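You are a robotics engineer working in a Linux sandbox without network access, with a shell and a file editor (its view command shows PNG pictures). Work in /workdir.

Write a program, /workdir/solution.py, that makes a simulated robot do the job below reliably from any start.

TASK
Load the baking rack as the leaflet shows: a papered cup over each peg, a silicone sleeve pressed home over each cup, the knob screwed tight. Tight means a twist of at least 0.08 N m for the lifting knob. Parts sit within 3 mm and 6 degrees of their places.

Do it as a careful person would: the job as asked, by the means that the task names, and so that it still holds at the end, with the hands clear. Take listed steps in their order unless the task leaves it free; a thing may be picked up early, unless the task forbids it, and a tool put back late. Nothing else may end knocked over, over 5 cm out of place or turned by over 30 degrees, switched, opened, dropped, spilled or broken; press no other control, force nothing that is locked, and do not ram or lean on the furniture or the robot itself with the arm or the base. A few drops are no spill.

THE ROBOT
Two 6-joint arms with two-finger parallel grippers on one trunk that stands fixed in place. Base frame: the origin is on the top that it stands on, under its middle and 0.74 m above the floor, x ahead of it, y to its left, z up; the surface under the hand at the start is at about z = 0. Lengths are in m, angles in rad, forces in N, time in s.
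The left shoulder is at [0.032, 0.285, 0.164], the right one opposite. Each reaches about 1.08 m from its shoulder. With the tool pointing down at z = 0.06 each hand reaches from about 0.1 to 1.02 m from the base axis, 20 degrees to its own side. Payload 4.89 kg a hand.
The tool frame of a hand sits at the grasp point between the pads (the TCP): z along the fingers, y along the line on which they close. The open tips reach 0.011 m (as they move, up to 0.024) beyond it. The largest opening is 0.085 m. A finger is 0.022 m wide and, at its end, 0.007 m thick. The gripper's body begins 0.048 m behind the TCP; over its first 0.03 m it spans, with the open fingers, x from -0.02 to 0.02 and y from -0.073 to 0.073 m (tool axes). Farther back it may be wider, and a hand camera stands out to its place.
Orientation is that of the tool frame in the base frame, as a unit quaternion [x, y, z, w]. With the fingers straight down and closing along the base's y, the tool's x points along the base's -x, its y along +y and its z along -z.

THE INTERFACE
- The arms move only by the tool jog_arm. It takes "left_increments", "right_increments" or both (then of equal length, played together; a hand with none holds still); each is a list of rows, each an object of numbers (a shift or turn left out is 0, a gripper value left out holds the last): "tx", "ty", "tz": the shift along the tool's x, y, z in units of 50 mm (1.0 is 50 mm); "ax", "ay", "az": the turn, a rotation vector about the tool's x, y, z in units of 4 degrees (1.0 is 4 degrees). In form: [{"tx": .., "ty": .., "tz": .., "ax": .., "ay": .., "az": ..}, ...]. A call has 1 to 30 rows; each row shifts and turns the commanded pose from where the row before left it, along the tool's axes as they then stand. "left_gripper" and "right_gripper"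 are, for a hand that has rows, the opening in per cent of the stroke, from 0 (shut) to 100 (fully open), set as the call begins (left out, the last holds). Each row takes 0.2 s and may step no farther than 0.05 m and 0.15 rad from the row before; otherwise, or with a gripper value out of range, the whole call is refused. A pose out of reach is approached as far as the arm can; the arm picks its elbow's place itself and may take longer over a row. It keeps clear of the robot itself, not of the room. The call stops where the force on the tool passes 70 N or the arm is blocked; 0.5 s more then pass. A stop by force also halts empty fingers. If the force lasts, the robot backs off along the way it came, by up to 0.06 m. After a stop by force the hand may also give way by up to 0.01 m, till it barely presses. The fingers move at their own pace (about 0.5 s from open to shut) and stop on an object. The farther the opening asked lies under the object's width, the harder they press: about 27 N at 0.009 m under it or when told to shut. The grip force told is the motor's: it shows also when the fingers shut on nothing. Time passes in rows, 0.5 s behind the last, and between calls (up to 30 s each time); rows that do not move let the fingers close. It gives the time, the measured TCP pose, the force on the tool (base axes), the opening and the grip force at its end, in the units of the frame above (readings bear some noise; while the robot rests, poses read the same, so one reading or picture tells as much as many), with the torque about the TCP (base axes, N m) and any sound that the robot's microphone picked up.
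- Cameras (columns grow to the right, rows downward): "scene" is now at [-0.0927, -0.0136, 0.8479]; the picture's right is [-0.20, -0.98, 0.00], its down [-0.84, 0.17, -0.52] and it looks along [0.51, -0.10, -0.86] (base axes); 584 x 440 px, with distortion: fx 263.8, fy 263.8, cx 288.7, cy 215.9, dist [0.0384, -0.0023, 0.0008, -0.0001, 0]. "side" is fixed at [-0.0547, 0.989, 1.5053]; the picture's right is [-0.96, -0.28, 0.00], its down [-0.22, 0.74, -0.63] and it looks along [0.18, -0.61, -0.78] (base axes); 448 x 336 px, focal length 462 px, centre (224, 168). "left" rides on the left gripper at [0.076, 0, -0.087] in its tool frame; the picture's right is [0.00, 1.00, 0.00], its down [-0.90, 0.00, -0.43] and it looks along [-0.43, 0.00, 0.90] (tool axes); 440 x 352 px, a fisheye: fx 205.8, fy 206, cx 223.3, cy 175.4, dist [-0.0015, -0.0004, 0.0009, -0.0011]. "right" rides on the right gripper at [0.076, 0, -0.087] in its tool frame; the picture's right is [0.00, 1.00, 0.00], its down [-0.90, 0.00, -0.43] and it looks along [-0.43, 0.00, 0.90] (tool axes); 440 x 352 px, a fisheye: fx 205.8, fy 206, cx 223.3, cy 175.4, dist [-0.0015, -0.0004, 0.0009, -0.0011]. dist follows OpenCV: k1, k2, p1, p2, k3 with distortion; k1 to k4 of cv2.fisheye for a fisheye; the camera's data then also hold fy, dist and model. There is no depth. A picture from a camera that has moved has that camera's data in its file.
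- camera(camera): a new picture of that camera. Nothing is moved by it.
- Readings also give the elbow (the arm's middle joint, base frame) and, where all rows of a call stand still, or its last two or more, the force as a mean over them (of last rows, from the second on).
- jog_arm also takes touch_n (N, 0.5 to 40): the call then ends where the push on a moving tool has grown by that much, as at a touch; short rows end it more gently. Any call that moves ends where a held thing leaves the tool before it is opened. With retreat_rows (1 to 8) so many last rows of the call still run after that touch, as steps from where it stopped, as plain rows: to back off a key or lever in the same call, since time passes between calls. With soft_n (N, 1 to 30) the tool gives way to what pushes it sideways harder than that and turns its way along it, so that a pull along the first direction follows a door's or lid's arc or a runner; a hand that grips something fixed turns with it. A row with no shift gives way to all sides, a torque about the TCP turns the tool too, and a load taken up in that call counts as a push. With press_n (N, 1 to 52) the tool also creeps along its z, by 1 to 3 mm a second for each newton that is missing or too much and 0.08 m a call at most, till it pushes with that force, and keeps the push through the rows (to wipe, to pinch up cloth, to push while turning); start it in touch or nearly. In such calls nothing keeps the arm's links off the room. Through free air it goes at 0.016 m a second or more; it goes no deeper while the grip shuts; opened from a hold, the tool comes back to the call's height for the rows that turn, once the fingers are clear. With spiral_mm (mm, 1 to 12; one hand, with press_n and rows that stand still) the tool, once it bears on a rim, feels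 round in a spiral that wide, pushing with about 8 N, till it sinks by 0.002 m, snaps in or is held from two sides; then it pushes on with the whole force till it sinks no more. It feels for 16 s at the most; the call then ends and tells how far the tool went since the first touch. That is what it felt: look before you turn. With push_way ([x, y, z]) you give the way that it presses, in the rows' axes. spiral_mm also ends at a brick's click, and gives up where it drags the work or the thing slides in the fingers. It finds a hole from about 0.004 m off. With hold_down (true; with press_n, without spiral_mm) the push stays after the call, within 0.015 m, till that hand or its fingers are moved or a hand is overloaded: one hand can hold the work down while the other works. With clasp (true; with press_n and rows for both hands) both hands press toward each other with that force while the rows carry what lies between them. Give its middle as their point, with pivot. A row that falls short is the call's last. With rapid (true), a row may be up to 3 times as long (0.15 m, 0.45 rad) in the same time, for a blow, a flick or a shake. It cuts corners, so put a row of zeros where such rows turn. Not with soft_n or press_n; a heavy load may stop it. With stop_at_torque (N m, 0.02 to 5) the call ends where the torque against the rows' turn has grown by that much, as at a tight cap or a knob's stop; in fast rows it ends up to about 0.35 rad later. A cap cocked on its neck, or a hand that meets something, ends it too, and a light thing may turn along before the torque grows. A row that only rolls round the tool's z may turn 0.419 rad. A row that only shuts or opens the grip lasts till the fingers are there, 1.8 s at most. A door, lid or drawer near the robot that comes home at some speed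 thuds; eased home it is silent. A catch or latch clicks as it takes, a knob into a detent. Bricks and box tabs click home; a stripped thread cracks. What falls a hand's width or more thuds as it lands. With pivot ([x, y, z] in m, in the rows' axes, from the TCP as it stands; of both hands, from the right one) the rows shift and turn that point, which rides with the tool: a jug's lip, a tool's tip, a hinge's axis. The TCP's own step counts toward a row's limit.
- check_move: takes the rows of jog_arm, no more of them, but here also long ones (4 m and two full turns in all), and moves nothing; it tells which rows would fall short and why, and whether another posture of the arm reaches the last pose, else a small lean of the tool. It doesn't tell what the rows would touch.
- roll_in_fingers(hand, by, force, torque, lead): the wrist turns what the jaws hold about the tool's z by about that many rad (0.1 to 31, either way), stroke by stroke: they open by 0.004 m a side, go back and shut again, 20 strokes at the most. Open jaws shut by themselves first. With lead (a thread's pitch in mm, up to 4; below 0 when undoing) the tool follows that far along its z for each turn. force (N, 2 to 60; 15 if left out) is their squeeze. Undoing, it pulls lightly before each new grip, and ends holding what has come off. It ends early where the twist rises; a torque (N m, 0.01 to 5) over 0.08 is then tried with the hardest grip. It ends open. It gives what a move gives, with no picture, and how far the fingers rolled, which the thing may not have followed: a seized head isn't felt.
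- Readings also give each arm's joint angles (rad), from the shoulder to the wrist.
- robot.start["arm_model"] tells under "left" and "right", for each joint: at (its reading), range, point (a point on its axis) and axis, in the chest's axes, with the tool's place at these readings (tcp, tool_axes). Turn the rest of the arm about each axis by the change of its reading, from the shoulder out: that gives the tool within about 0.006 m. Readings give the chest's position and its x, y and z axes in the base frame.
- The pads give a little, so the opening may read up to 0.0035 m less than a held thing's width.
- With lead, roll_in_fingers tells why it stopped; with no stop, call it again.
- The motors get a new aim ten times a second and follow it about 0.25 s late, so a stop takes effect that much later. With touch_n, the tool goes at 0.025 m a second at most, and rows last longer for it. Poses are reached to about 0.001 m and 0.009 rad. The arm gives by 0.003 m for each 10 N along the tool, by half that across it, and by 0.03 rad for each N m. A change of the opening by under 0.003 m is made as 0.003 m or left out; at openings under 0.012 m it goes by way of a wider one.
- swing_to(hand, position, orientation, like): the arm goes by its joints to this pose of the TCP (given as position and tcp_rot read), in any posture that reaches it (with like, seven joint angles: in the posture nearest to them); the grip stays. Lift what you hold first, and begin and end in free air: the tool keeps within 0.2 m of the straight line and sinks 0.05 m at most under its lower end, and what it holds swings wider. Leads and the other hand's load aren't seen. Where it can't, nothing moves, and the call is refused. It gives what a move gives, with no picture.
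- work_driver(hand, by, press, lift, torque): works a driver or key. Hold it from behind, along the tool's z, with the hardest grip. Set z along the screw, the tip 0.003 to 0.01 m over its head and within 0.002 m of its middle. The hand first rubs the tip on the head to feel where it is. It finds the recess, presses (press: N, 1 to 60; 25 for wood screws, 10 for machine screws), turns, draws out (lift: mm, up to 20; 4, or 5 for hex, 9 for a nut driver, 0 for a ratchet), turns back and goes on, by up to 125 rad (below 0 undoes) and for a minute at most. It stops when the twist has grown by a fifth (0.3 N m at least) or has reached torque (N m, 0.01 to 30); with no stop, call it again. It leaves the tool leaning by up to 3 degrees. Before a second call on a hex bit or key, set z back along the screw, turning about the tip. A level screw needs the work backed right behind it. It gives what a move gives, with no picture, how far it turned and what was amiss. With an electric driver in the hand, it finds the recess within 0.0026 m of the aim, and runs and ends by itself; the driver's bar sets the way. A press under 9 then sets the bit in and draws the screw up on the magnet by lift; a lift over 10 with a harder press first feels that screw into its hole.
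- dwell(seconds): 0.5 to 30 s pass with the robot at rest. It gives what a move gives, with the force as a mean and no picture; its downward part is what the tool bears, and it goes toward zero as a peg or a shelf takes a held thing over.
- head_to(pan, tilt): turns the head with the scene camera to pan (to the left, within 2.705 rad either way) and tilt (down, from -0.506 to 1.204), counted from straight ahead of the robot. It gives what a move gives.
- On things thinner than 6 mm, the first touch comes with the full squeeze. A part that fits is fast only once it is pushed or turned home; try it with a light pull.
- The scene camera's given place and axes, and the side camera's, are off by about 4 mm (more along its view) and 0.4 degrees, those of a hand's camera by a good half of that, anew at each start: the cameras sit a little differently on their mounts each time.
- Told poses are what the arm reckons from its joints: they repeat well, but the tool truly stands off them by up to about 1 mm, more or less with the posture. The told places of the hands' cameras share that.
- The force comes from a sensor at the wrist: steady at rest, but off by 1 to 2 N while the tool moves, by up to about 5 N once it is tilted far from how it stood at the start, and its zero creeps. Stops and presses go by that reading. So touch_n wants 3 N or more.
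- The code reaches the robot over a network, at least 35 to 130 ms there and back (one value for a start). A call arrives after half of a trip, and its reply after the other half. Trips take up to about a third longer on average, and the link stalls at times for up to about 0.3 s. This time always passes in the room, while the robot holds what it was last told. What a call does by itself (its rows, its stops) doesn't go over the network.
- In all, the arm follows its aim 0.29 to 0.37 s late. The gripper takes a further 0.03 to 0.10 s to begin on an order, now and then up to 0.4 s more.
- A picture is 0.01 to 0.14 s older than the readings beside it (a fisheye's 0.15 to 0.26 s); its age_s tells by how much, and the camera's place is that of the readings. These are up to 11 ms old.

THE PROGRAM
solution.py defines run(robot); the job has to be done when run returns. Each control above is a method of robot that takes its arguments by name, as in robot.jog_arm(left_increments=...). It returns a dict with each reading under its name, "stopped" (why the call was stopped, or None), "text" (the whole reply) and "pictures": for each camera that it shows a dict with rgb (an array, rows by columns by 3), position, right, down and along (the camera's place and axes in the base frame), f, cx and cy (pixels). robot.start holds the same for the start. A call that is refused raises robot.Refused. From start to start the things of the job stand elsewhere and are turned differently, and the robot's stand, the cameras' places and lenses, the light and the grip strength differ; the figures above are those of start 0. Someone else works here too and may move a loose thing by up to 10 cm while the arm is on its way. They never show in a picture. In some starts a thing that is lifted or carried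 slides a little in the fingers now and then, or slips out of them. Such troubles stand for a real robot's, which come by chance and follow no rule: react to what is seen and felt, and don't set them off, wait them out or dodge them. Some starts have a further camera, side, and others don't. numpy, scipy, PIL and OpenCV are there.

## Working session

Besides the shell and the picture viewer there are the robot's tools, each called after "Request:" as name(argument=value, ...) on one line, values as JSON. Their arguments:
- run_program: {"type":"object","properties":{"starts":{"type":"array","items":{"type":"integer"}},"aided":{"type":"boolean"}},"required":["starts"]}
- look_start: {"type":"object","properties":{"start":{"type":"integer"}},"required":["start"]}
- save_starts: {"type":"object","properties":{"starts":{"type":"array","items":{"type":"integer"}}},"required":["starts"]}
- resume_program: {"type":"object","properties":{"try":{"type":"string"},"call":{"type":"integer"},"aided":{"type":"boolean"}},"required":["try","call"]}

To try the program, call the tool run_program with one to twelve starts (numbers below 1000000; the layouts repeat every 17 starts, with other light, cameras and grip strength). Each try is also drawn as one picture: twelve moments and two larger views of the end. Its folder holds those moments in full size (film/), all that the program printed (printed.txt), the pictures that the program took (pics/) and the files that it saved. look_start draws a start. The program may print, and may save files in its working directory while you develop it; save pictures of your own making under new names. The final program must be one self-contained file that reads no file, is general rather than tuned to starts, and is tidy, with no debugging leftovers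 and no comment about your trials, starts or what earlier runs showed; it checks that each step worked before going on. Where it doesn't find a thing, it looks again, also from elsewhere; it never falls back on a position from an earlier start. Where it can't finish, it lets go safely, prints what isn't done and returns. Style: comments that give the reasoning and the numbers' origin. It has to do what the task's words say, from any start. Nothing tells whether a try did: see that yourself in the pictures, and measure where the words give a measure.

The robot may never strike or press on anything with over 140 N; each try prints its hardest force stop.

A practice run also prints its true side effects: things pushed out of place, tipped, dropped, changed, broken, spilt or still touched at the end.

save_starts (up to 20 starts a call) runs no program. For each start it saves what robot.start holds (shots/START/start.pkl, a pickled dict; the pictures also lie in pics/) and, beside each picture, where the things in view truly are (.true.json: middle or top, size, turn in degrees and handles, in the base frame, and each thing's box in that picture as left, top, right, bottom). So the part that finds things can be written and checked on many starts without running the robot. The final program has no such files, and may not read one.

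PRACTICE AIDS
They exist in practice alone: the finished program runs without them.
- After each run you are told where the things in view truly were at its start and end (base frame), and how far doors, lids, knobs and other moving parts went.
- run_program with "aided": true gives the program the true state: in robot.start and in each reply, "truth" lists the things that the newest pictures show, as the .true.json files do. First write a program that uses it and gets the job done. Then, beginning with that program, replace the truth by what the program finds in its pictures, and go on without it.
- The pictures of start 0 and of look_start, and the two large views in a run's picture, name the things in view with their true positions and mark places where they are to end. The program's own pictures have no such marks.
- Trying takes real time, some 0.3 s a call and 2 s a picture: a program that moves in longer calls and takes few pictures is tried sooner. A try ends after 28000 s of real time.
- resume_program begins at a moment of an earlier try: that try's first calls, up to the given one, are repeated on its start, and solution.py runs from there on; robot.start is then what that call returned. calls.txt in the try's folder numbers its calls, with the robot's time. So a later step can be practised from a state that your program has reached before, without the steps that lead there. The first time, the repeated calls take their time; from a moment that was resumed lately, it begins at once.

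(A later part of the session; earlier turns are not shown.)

View /workdir/v/s0.png

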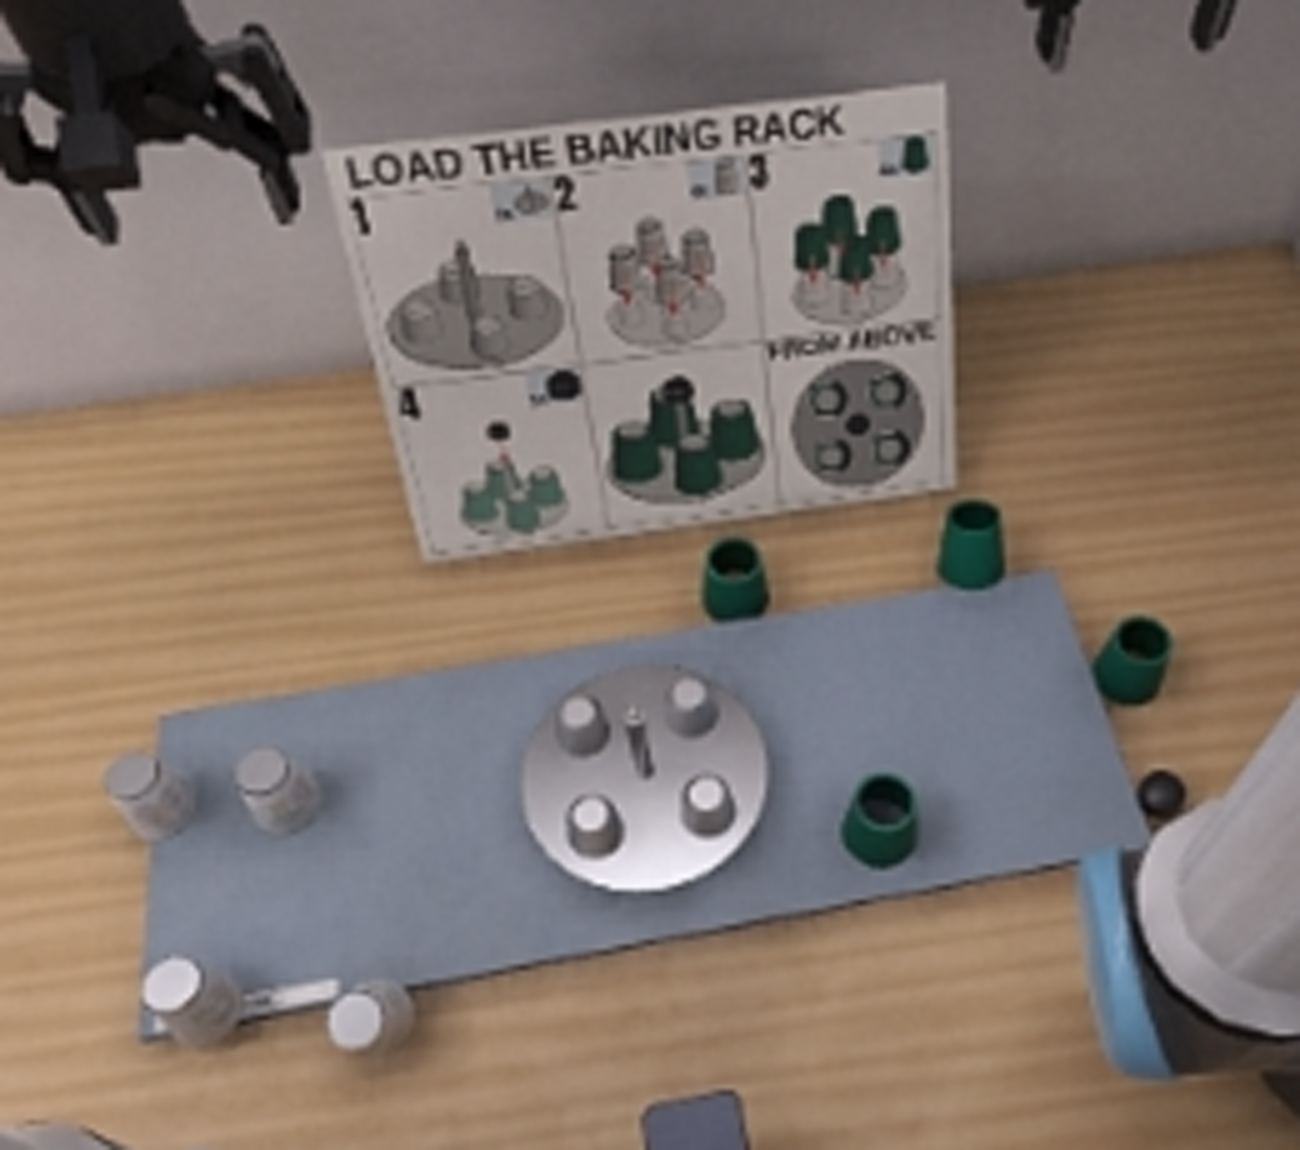

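View /workdir/v/scenes0.png

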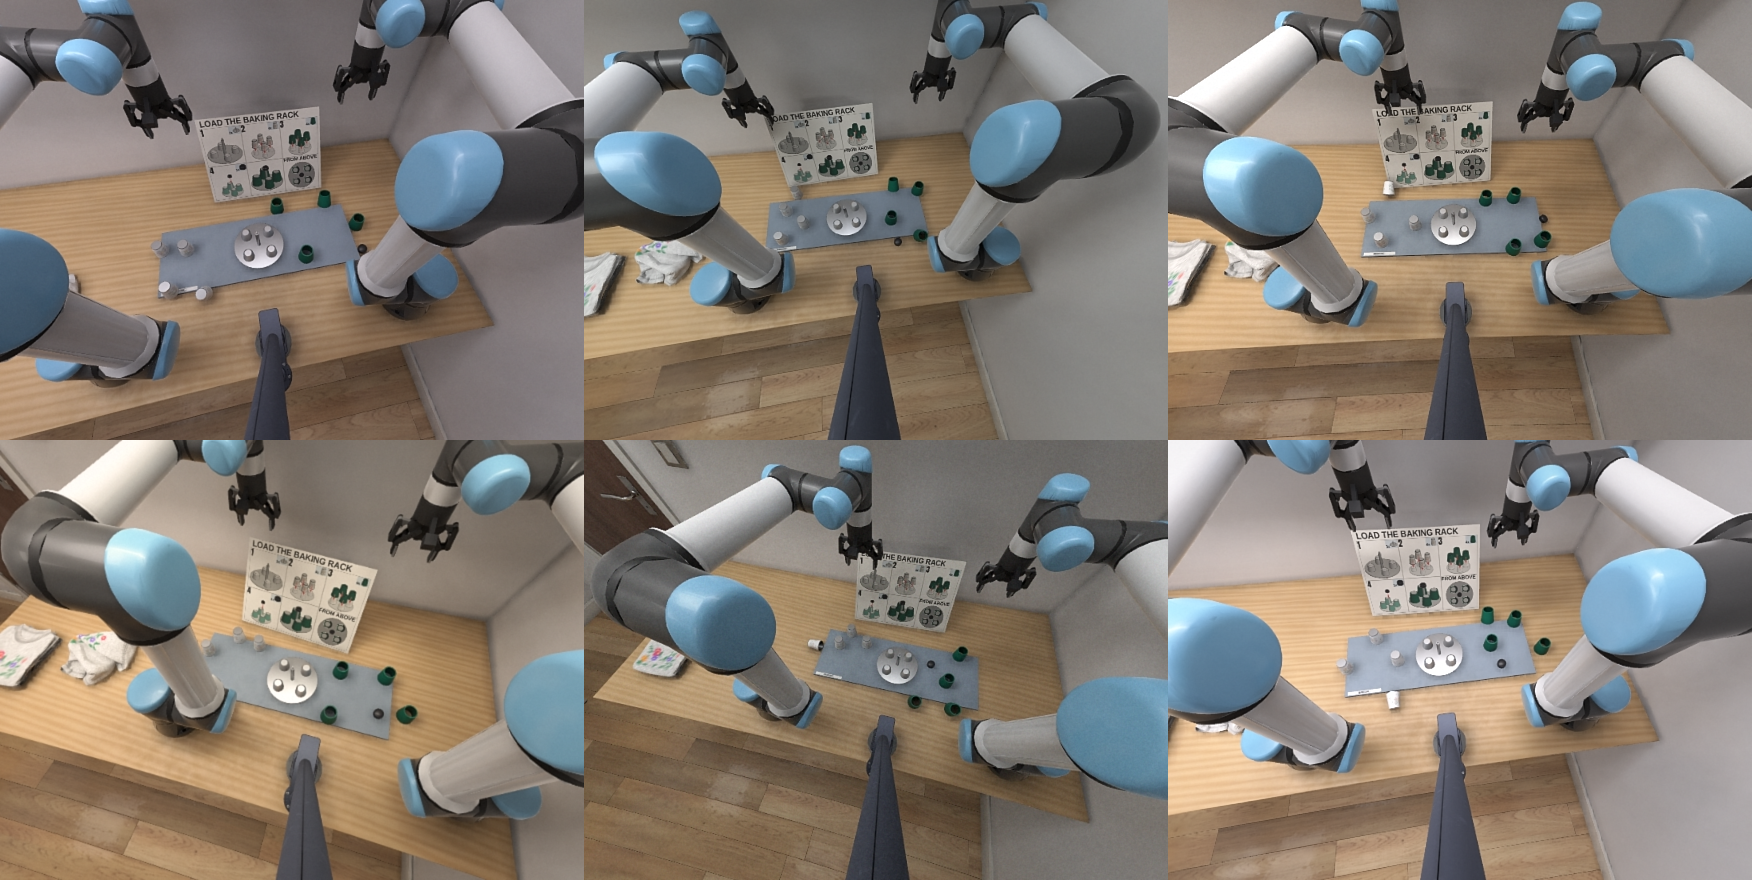

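View /workdir/v/scenes1.png

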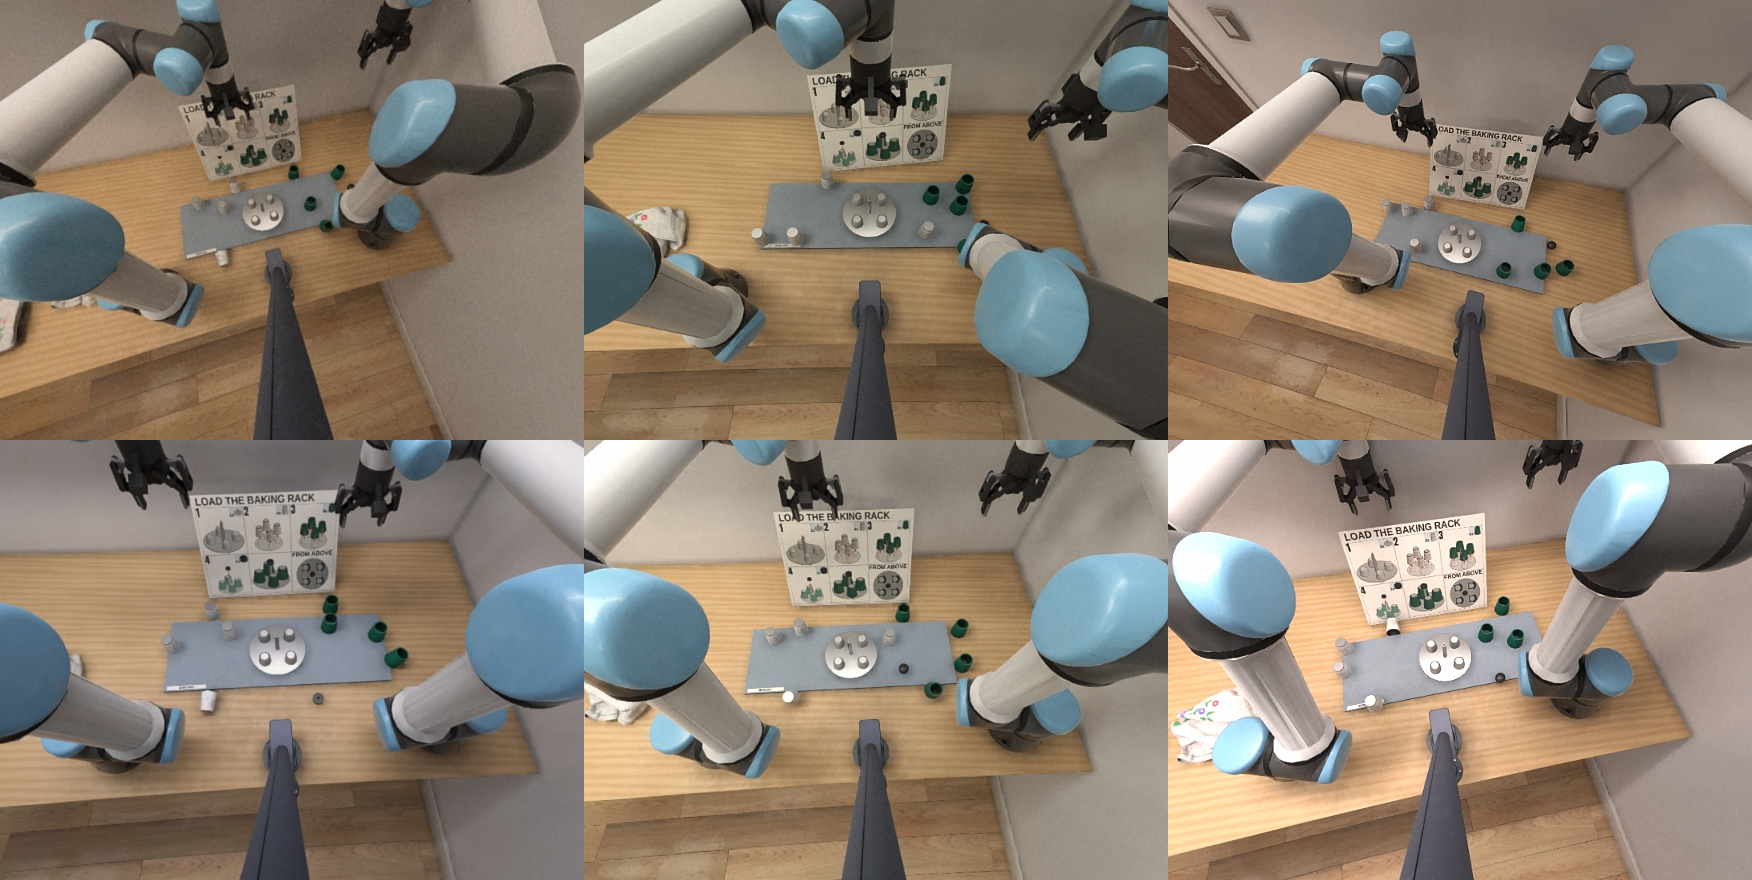

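View /workdir/v/scenes2.png

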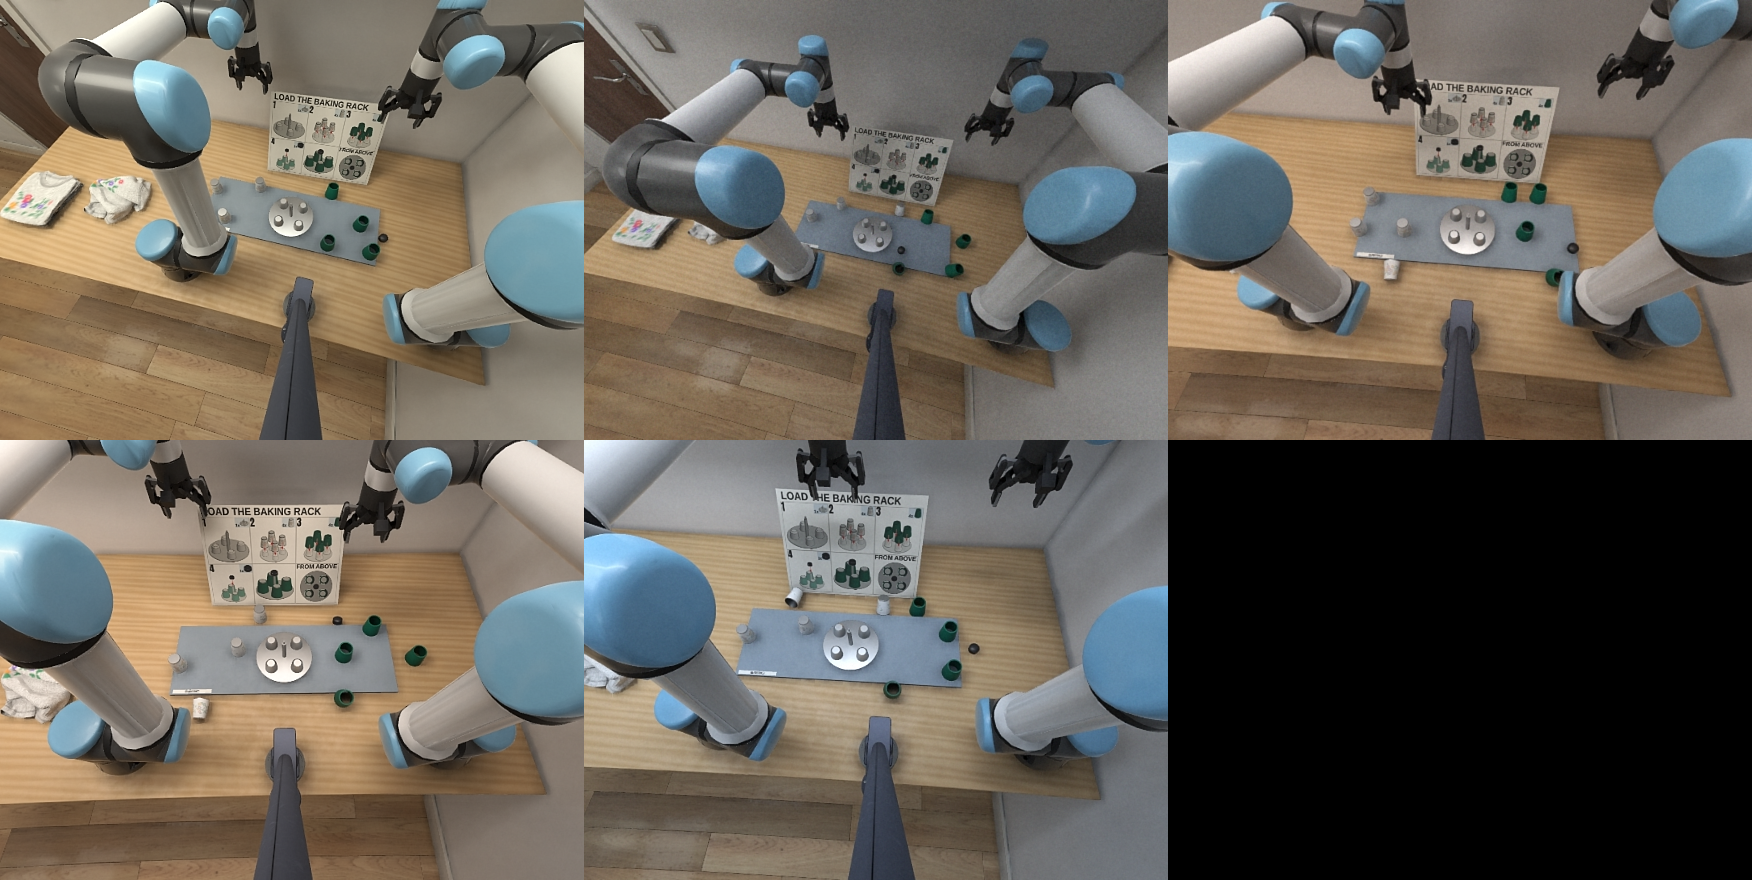

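```bash
cd /workdir; mkdir -p dev; cat > dev/base.py <<'EOF'
import numpy as np, cv2, time, pickle
from scipy.spatial.transform import Rotation as Rot
np.set_printoptions(precision=4, suppress=True, linewidth=160)
DOWN = np.diag([-1.0, 1.0, -1.0])
def rz(a): return Rot.from_rotvec([0,0,a]).as_matrix()
def rv(v): return Rot.from_rotvec(v).as_matrix()
class B:
    def __init__(s, robot):
        s.r = robot; s.last = robot.start; s.shots=[]
    def pose(s, h):
        return np.array(s.last[h+'_position']), Rot.from_quat(s.last[h+'_tcp_rot']).as_matrix()
    def rows(s, h, p, R, step=0.04, astep=0.14):
        p0, R0 = s.pose(h)
        w = Rot.from_matrix(R0.T@R).as_rotvec()
        n = int(max(1, np.ceil(np.linalg.norm(p-p0)/step), np.ceil(np.linalg.norm(w)/astep)))
        out=[]
        for i in range(n):
            Ri = R0@rv(w*i/n); t = Ri.T@(p-p0)/n/0.05; a = w/n/np.radians(4)
            out.append(dict(tx=t[0],ty=t[1],tz=t[2],ax=a[0],ay=a[1],az=a[2]))
        return [{k:float(v) for k,v in r.items()} for r in out]
    def jog(s, h, rows, grip=None, show=False, **kw):
        kw[h+'_increments']=rows
        if grip is not None: kw[h+'_gripper']=float(np.clip(grip/0.085*100,0,100))
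        r = s.r.jog_arm(**kw); s.last = {**s.last, **r}
        if show: print(r['text'], list(r.get('pictures',{})))
        return r
    def go(s, h, p, R, grip=None, step=0.04, show=False, **kw):
        p=np.array(p,float)
        rows = s.rows(h,p,R,step)
        for i in range(0,len(rows),30):
            r = s.jog(h, rows[i:i+30], grip, show, **kw)
        q,Q = s.pose(h)
        print('go',h,p,'err',(q-p)*1000,np.degrees(Rot.from_matrix(Q@R.T).as_rotvec()),'F',r[h+'_contact_force'],'op',r[h+'_opening'],r[h+'_grip_force'],r['stopped'],'t',r['time'])
        return r
    def shot(s, cam, tag=''):
        r = s.r.camera(camera=cam)
        s.shots.append(dict(tag=tag,cam=cam,pic=r['pictures'][cam],state={k:v for k,v in s.last.items() if k not in('pictures','text')},truth=r.get('truth')))
        return r
    def save(s,name='shots.pkl'):
        pickle.dump(s.shots,open(name,'wb'))
EOF
cat dev/base.py > solution.py; cat >> solution.py <<'EOF'
def run(robot):
    b=B(robot)
    T=robot.start['truth']
    print(type(T), T if not isinstance(T,list) else T[:1])
    t0=time.time()
    r=b.go('left',[0.40,0.30,0.35],DOWN,show=True)
    print(r.keys())
    r=b.go('right',[0.33,-0.15,0.30],DOWN)
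    r=b.shot('right','over'); print(r['text'], r.keys())
    for yaw in (0,90,170,-90):
        R=rz(np.radians(yaw))@DOWN
        b.go('right',[0.31,0,0.16],R); b.go('right',[0.31,0,0.16],R)
        b.shot('right','rack')
        if yaw==170: b.go('right',[0.31,0,0.2],rz(0.5)@DOWN)
    b.go('right',[0.31,0,0.2],DOWN)
    # side views of the rack
    for tilt in (25,45):
        R=rv([np.radians(tilt),0,0])@rz(np.pi/2)@DOWN
        b.go('right',np.array([0.31,0,0.06])-R[:,2]*0.13,R); b.shot('right','rackside')
    b.go('right',[0.3,-0.15,0.2],DOWN)
    for z in (0.15,0.10):
        b.go('right',[0.24,-0.15,z],DOWN); b.shot('right','sleeve')
    b.go('right',[0.24,-0.15,0.16],DOWN)
    for z in (0.16,0.10,0.06):
        b.go('right',[0.231,-0.347,z],DOWN); b.shot('right','knob')
    b.go('right',[0.3,-0.347,0.3],DOWN)
    R=rv([0,-np.radians(25),0])@DOWN
    b.go('right',[0.42,-0.07,0.25],R); b.shot('right','leaflet')
    b.go('right',[0.35,-0.3,0.3],DOWN)
    for z in (0.25,0.16,0.11):
        b.go('left',[0.337,0.241,z],DOWN); b.shot('left','cup')
    b.go('left',[0.337,0.241,0.2],DOWN)
    for g in (0.085,0.06,0.04,0.02,0.0):
        b.jog('left',[{}],g); print(b.last['left_opening'],b.last['left_grip_force'],b.last['time']); b.shot('left','fingers')
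    b.shot('scene')
    b.save()
    print('wall',time.time()-t0)
EOF
```

```text
(no output)
```

Request:
run_program(starts=[0], aided=true)

```text
start 0: the program ran to its end; ended at 57 s after 55 calls; force stops 0; side effects: none; picture: runs/002_start0/film.png
truly, at the start (base frame, m): papered shot cup middle [0.206, 0.29, 0.039], turned 83.0 degrees; papered shot cup middle [0.173, 0.187, 0.033], turned 163.0 degrees; papered shot cup middle [0.35, 0.322, 0.039], turned -124.0 degrees; papered shot cup middle [0.337, 0.241, 0.039], turned -60.0 degrees; silicone sleeve middle [0.24, -0.15, 0.037], turned -170.0 degrees; silicone sleeve middle [0.452, -0.087, 0.026], turned -127.0 degrees; silicone sleeve middle [0.33, -0.358, 0.026], turned -92.0 degrees; silicone sleeve middle [0.446, -0.268, 0.032], turned 160.0 degrees; lifting knob middle [0.231, -0.347, 0.011], turned -10.0 degrees; baking rack leaflet middle [0.618, -0.069, 0.133], turned -91.0 degrees; baking rack middle [0.31, 0.0, 0.061], turned -90.0 degrees; baking work board middle [0.31, 0.0, 0.006], turned -90.0 degrees
truly, at the end (base frame, m): papered shot cup middle [0.206, 0.29, 0.039], turned 83.0 degrees; papered shot cup middle [0.173, 0.187, 0.033], turned 163.0 degrees; papered shot cup middle [0.35, 0.322, 0.039], turned -124.0 degrees; papered shot cup middle [0.337, 0.241, 0.039], turned -60.0 degrees; silicone sleeve middle [0.24, -0.15, 0.037], turned -170.0 degrees; silicone sleeve middle [0.452, -0.087, 0.026], turned -127.0 degrees; silicone sleeve middle [0.33, -0.358, 0.026], turned -92.0 degrees; silicone sleeve middle [0.446, -0.268, 0.032], turned 160.0 degrees; lifting knob middle [0.231, -0.347, 0.011], turned -10.0 degrees; baking rack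 middle [0.31, 0.0, 0.061], turned -90.0 degrees; baking work board middle [0.31, 0.0, 0.006], turned -90.0 degrees; baking rack leaflet middle [0.618, -0.069, 0.133], turned -91.0 degrees
.3  1.1] [0.0826 0.1393 0.1746] F [-0.3, -0.2, -0.6] op 0.0851 0.0 None t 18.6
go right [0.31 0.   0.16] err [-0.3 -0.3  0.6] [-0.2431 -0.2431 -0.    ] F [-0.2, 0.0, 0.3] op 0.0851 0.1 None t 22.2
go right [0.31 0.   0.16] err [-0.3 -0.3  0.1] [ 0.3242  0.1621 -0.    ] F [-0.2, 0.0, 0.4] op 0.0851 0.0 None t 23.1
go right [0.31 0.   0.2 ] err [ 0.2 -0.8 -0.3] [-0.2292 -0.2292  0.2292] F [-0.3, 0.2, -0.2] op 0.0851 0.1 None t 26.2
go right [ 0.31   -0.0549  0.1778] err [-0.1     0.4404 -0.12  ] [ 0.0664 -0.1846 -0.2898] F [1.1, 0.1, -0.4] op 0.0851 0.1 None t 29.2
go right [ 0.31   -0.0919  0.1519] err [-0.1    -0.1761 -0.0239] [-0.1031  0.2684  0.1989] F [2.0, 0.2, -0.8] op 0.0851 0.0 None t 30.5
go right [ 0.3  -0.15  0.2 ] err [-0.3  0.3  0.4] [ 0.      0.     -0.3438] F [-0.3, -0.1, -0.3] op 0.0851 0.0 None t 33.8
go right [ 0.24 -0.15  0.15] err [-0.1  0.   0. ] [-0.1146 -0.1146  0.2292] F [0.1, 0.4, -0.3] op 0.0851 0.0 None t 34.9
go right [ 0.24 -0.15  0.1 ] err [-0.1  0.1  0.1] [-0.1146  0.1146  0.2292] F [0.0, -0.1, -0.1] op 0.0851 0.0 None t 35.9
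go right [ 0.24 -0.15  0.16] err [-0.4 -0.5 -0.3] [ 0.3438  0.1146 -0.3438] F [0.1, 0.1, -0.2] op 0.0851 0.0 None t 37.0
go right [ 0.231 -0.347  0.16 ] err [0.3 0.4 0.7] [ 0.2292 -0.2292  0.    ] F [0.0, -0.2, -0.3] op 0.0851 0.0 None t 38.7
go right [ 0.231 -0.347  0.1  ] err [ 0.4  0.3 48. ] [ 0.      0.     -0.1146] F [0.1, 0.1, 0.5] op 0.0851 0.1 None t 39.6
go right [ 0.231 -0.347  0.06 ] err [ 0.4  0.3 88. ] [ 0.      0.     -0.1146] F [0.3, 0.2, 0.2] op 0.0851 0.1 None t 40.5
go right [ 0.3   -0.347  0.3  ] err [0.2 0.2 0.1] [ 0.     -0.1146 -0.1146] F [-0.5, -0.2, -0.5] op 0.0851 0.0 None t 42.1
go right [ 0.42 -0.07  0.25] err [-1.8  0.8 -1.6] [-0.211   0.1784  0.4225] F [-0.4, 0.2, 0.2] op 0.0851 0.0 None t 44.5
go right [ 0.35 -0.3   0.3 ] err [-0.9  0.6  0.1] [ 0.4584 -0.3438 -0.3438] F [-0.2, 0.3, -0.1] op 0.0851 0.1 None t 46.6
go left [0.337 0.241 0.25 ] err [-0.3  0.4 -0.7] [0.1146 0.     0.    ] F [0.3, 0.0, 0.6] op 0.0851 0.0 None t 48.0
go left [0.337 0.241 0.16 ] err [ 0.1 -0.1  0.5] [0.     0.1146 0.    ] F [0.0, -0.4, 0.5] op 0.0851 0.1 None t 49.3
go left [0.337 0.241 0.11 ] err [ 0.3 -0.4 -0.1] [0.     0.1146 0.    ] F [-0.2, -0.3, 0.7] op 0.0851 0.1 None t 50.4
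go left [0.337 0.241 0.2  ] err [-0.7 -0.4 -0.2] [-0.1146 -0.3438  0.    ] F [0.3, -0.1, -0.1] op 0.0851 0.0 None t 51.7
0.0851 0.0 52.5
0.0604 0.0 53.6
0.0405 0.2 54.8
0.0203 0.2 55.8
0.0 20.0 56.9
wall 67.54268050193787
```

```bash
cd /workdir; ls runs/002_start0 runs/002_start0/*/ | head -90; head -c 3500 runs/002_start0/printed.txt; head -20 runs/002_start0/calls.txt | cut -c1-250
```

```text
runs/002_start0:
calls.txt
film
film.png
pics
printed.txt
shots.pkl
solution.py

runs/002_start0/film/:
00_0s.png
01_6s.png
02_13s.png
03_19s.png
04_26s.png
05_34s.png
06_40s.png
07_45s.png
08_50s.png
09_56s.png
10_57s.png
11_57s.png

runs/002_start0/pics/:
000_left.json
000_left.png
000_right.json
000_right.png
000_scene.json
000_scene.png
000_side.json
000_side.png
003_right.json
003_right.png
007_right.json
007_right.png
010_right.json
010_right.png
014_right.json
014_right.png
019_right.json
019_right.png
023_right.json
023_right.png
025_right.json
025_right.png
029_right.json
029_right.png
031_right.json
031_right.png
034_right.json
034_right.png
037_right.json
037_right.png
039_right.json
039_right.png
042_right.json
042_right.png
046_left.json
046_left.png
048_left.json
048_left.png
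051_left.json
051_left.png
054_left.json
054_left.png
056_left.json
056_left.png
058_left.json
058_left.png
061_left.json
061_left.png
063_left.json
063_left.png
064_scene.json
064_scene.png
<class 'list'> [{'name': 'papered shot cup', 'centre': [0.206, 0.29, 0.039], 'size': [0.045, 0.045, 0.055], 'yaw': 83.0, 'tilt': 0, 'foot_top_z': [0.011, 0.066]}]
time: 1.6
left_position: [0.3997, 0.3002, 0.3505]
left_tcp_rot: [0.0, 1.0, -0.002, 0.002]
left_contact_force: [0.2, -0.2, 0.4]
left_torque: [0.05, 0.05, -0.01]
left_opening: 0.0851
left_grip_force: 0.1
left_joint angles: [-0.044, -0.379, 0.0, 1.864, 1.489, 1.567, -0.044]
left_elbow: [-0.0969, 0.4059, 0.5592]
right_position: [0.5589, -0.351, 0.3645]
right_tcp_rot: [-0.001, 1.0, 0.0, 0.0]
right_contact_force: [-0.3, 0.2, 0.0]
right_torque: [-0.02, -0.04, 0.0]
right_opening: 0.0851
right_grip_force: 0.1
right_joint angles: [-0.133, -0.016, 0.0, 1.541, 1.527, 1.571, -0.133]
right_elbow: [0.0551, -0.4121, 0.589]
left joints allow a turn about the tool's z of: [2.967, -2.967]
chest position: [-0.0002, -0.0, 0.164]
chest axes: [[1.0, 0.0001, 0.0], [-0.0001, 1.0, 0.0], [0.0, 0.0, 1.0]]
head pan, tilt: [-0.199, 1.026] []
go left [0.4  0.3  0.35] err [-0.3  0.2  0.5] [-0.2292 -0.2292  0.    ] F [0.2, -0.2, 0.4] op 0.0851 0.1 None t 1.6
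dict_keys(['stopped', 'text', 'time', 'left_position', 'left_tcp_rot', 'left_contact_force', 'left_torque', 'left_opening', 'left_grip_force', 'left_joint angles', 'left_elbow', 'right_position', 'right_tcp_rot', 'right_contact_force', 'right_torque', 'right_opening', 'right_grip_force', 'right_joint angles', 'right_elbow', "left joints allow a turn about the tool's z of", 'chest position', 'chest axes', 'head pan, tilt', 'truth', 'pictures'])
go right [ 0.33 -0.15  0.3 ] err [-0.7  0.3 -0.4] [-0.2292 -0.2292  0.    ] F [0.1, 0.2, -0.2] op 0.0851 0.0 None t 3.9
taken dict_keys(['stopped', 'text', 'taken', 'truth', 'pictures'])
go right [0.31 0.   0.16] err [0.1 1.  0.4] [-0.2292  0.      0.    ] F [-0.3, -0.3, 0.0] op 0.0851 0.1 None t 5.8
go right [0.31 0.   0.16] err [ 0.2 -0.3  0.5] [0.573  0.3438 0.1146] F [-0.2, -0.2, -0.2] op 0.0851 0.0 None t 6.6
go right [0.31 0.   0.16] err [ 0.4 -0.5  0. ] [ 0.081  -0.081  -0.1621] F [-0.2, -0.1, -0.1] op 0.0851 0.0 None t 9.7
go right [0.31 0.   0.16] err [ 0.4 -0.5  0. ] [ 0.081  -0.2431 -0.3242] F [-0.2, -0.1, -0.1] op 0.0851 0.0 None t 10.6
go right [0.31 0.   0.16] err [-0.5 -0.1  0.5] [-0.1242 -0.1042  0.3585] F [-0.2, 0.0, -0.7] op 0.0851 0.1 None t 13.4
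go right [0.31 0.   0.16] err [ 0.   1.1 -0.5] [ 0.03    0.3425 -0.2125] F [-0.5, 0.0, -0.1] op 0.0851 0.0 None t 14.3
go right [0.31 0.   0.2 ] err [-0.6 -0.3  1.1] [0.0826 0.1393 0.1746] F [-0.3, -0.2, -0.6] op 0.0851 0.0 None t 18.6
go right [0.31 0.   0.16] err [-0.3 -0.3  0.6] [-0.2431 -0.2431 -0.    ] F [-0.2, 0.0, 0.3] op 0.0851 0.1 None t 22.2
go right [0.31 0.   0.16] err [-0.3 -0.3  0.1] [ 0.3242  0.1621 -0.    ] F [-0.2, 0.0, 0.4] op 0.0851 0.0 None t 23.1
go right [0.31 0.   0.2 ] err [ 0.2 -0.8 -0.3] [-0.2292 -0.2292  0.2292] F [-0.3, 0.2, -0.2] op 0.0851 0.1 None t 26.2
go right [ 0.31   -0.0549  0.1778] err [-0.1     0.4404 -0.12  ] [ 0.0664 -0.1846 -0.2898] F [1.1, 0.1, -0.4] op 0.0851 0.1 None t 29.2
go right [ 0.31   -0.0919  0.1519] err [-0.1    -0.1761 -0.0239] [-0.1031  0.2684  0.1989] F [2.0, 0.2, -0.8] op 0.0851 0.0 None t 30.5
go right [ 0.3  -0.15  0.2 ] err [-0.3  0.3  0.4] [ 0.      0.     -0.3438] F [-0.3, -0.1, -0.3] op 0.0851 0.0 None t 33.8
go right [ 0.24 -0.15  0.15] err [-0.1  0.   0. ] [-0.1146 -0.1146  0.2292] F [0.1, 0.4, -0.3] op 0.0851 0.0 None t 34.9
go right [ 0.24 -0.15  0.1 ] err [-0.1  0.1  0.1] [-0.1146  0.11461 1.6 s jog_arm
2 3.9 s jog_arm
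3 3.9 s camera
4 5.8 s jog_arm
5 6.6 s jog_arm
6 6.7 s camera
7 9.7 s jog_arm
8 10.6 s jog_arm
9 10.6 s camera
10 13.4 s jog_arm
11 14.3 s jog_arm
12 14.3 s camera
13 18.6 s jog_arm
14 22.2 s jog_arm
15 23.1 s jog_arm
16 23.1 s camera
17 26.2 s jog_arm
18 29.2 s jog_arm
19 29.3 s camera
20 30.5 s jog_arm
```

```bash
cd /workdir; cat > dev/mont.py <<'EOF'
import cv2,sys,numpy as np,pickle
def mont(ims,cols,path,scale=1):
    h=max(i.shape[0] for i in ims); w=max(i.shape[1] for i in ims)
    rows=(len(ims)+cols-1)//cols
    M=np.zeros((rows*h,cols*w,3),np.uint8)
    for k,i in enumerate(ims):
        M[k//cols*h:k//cols*h+i.shape[0],k%cols*w:k%cols*w+i.shape[1]]=i
    if scale!=1: M=cv2.resize(M,None,fx=scale,fy=scale,interpolation=cv2.INTER_CUBIC if scale>1 else cv2.INTER_AREA)
    cv2.imwrite(path,M)
if __name__=='__main__':
    out,cols,scale=sys.argv[1],int(sys.argv[2]),float(sys.argv[3])
    ims=[]
    for f in sys.argv[4:]:
        i=cv2.imread(f); cv2.putText(i,f.split('/')[-1][:-4],(3,14),0,0.45,(0,255,255),1); ims.append(i)
    mont(ims,cols,out,scale)
EOF
cd runs/002_start0/pics; python3 ../../../dev/mont.py /workdir/v/a.png 3 1.3 003_right.png 007_right.png 010_right.png 023_right.png 025_right.png 042_right.png;  python3 ../../../dev/mont.py /workdir/v/b.png 3 1.3 029_right.png 031_right.png 034_right.png 048_left.png 051_left.png 058_left.png
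```

```text
(no output)
```

View /workdir/v/a.png

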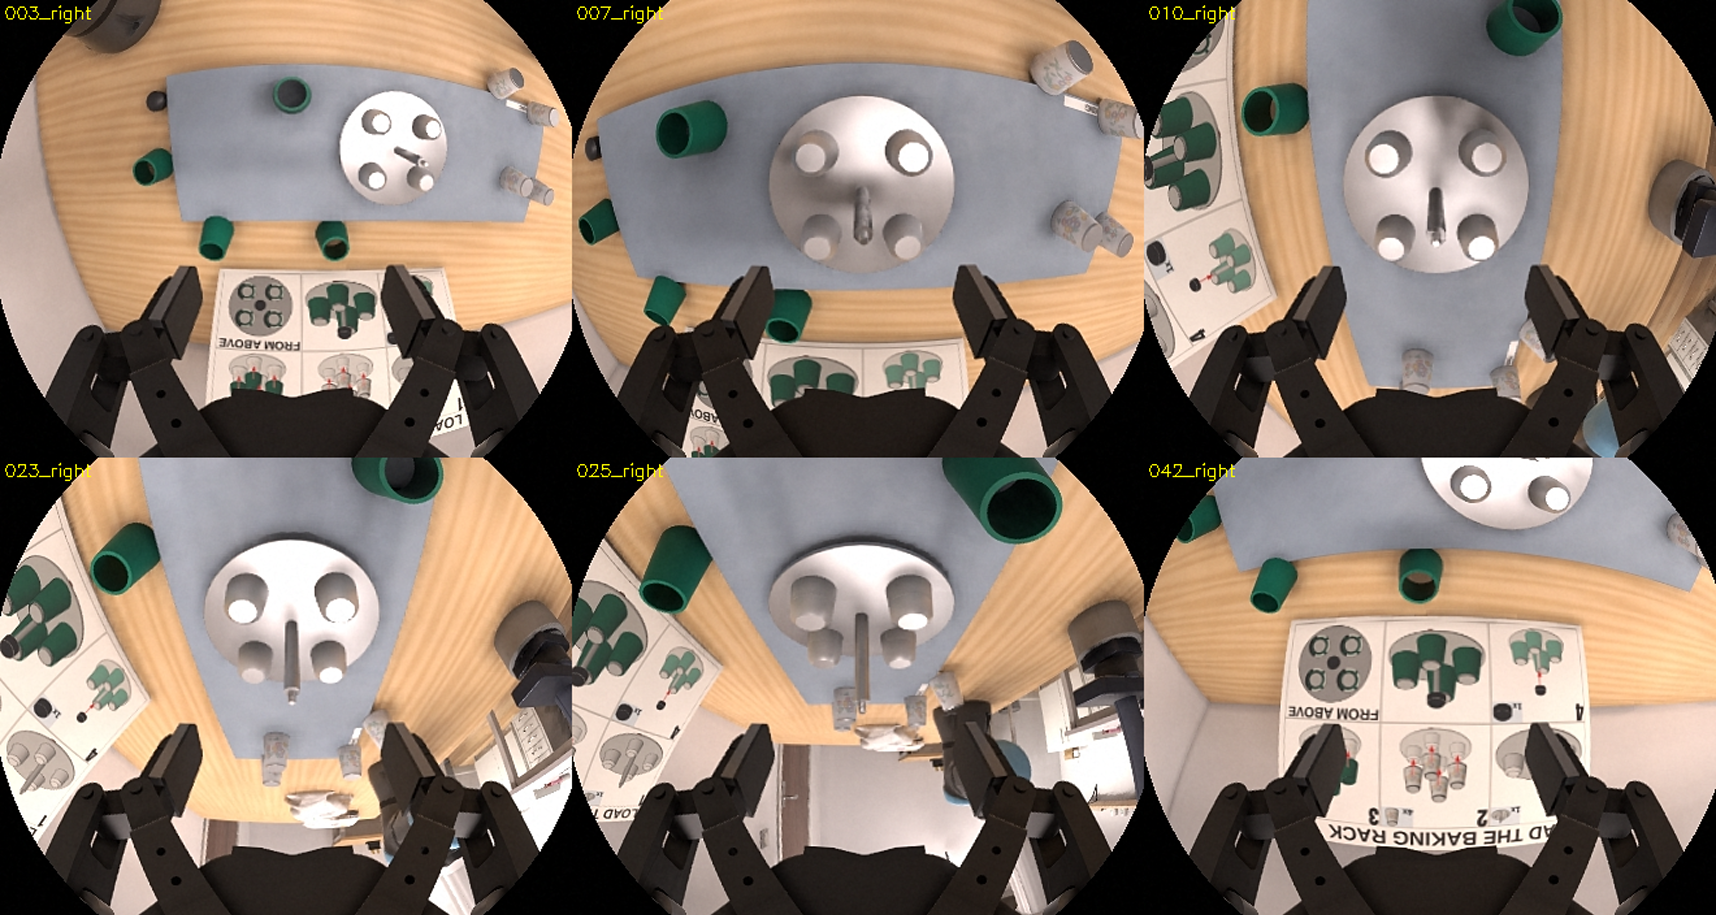

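View /workdir/v/b.png

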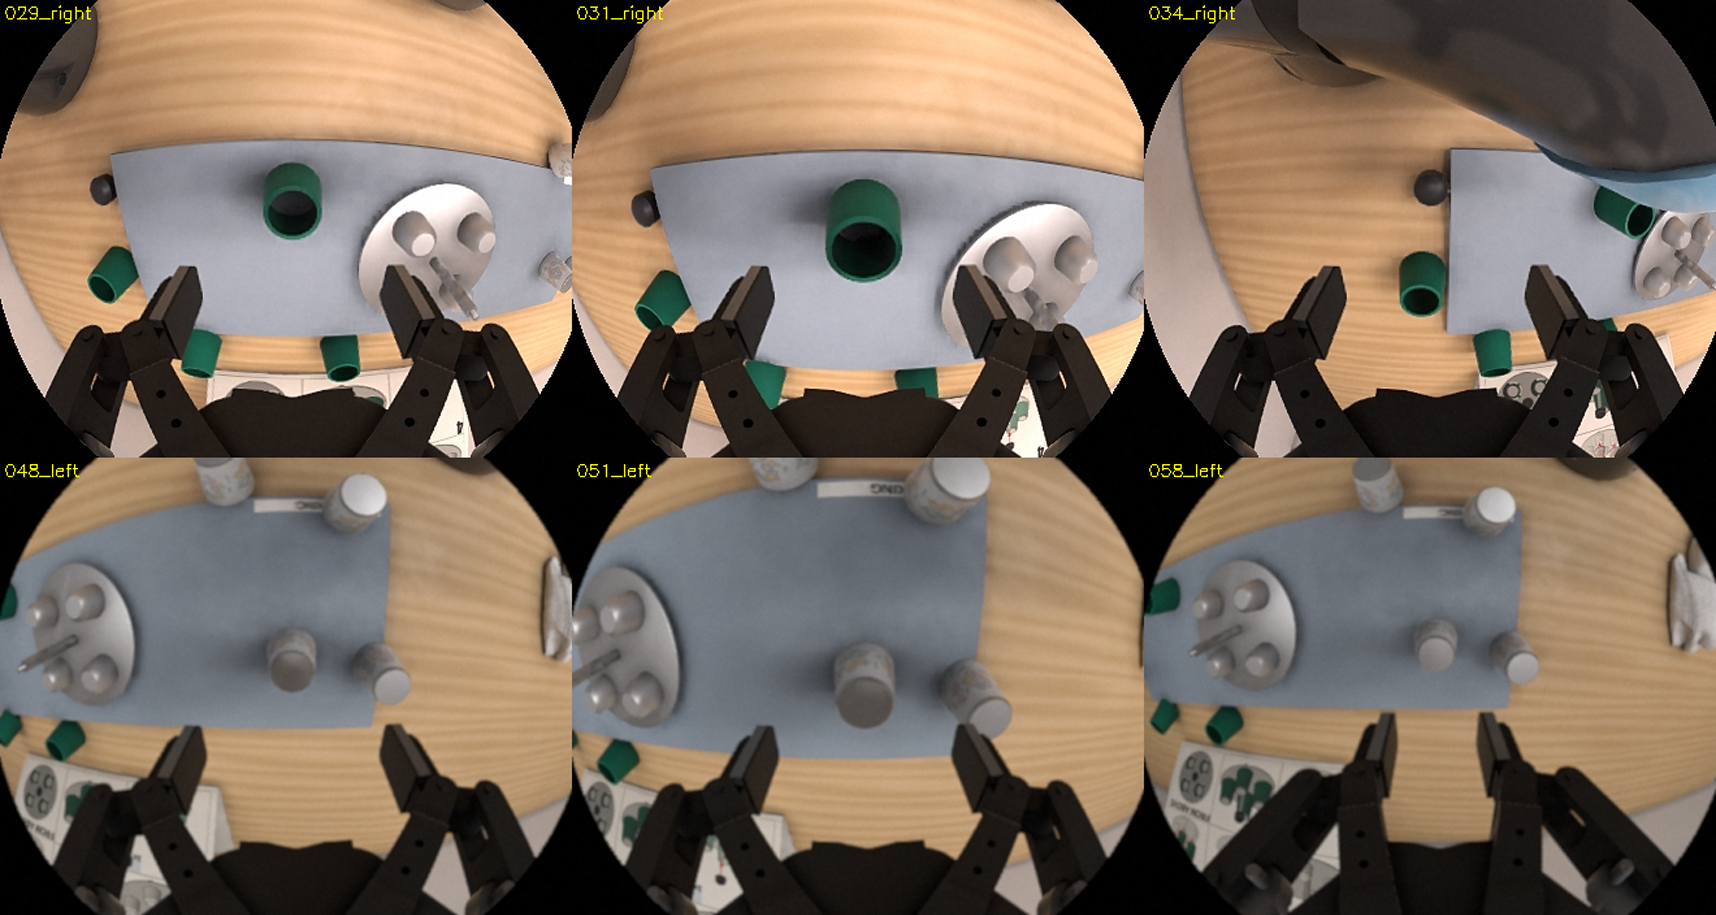

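```bash
cd /workdir; cat > dev/z.py <<'EOF'
import cv2,sys,numpy as np
sys.path.insert(0,'/workdir/dev')
from mont import mont
P='runs/002_start0/pics/'
def c(f,x0,y0,w,h,s,rot=True):
    i=cv2.imread(P+f)[y0:y0+h,x0:x0+w]
    i=cv2.resize(i,None,fx=s,fy=s,interpolation=cv2.INTER_CUBIC)
    return i[::-1,::-1].copy() if rot else i
mont([c('025_right.png',145,55,160,160,5),c('042_right.png',105,115,230,160,3.5),c('051_left.png',185,130,160,100,5),c('007_right.png',340,20,100,100,5)],2,'v/a.png')
EOF
python3 dev/z.py
```

```text
(no output)
```

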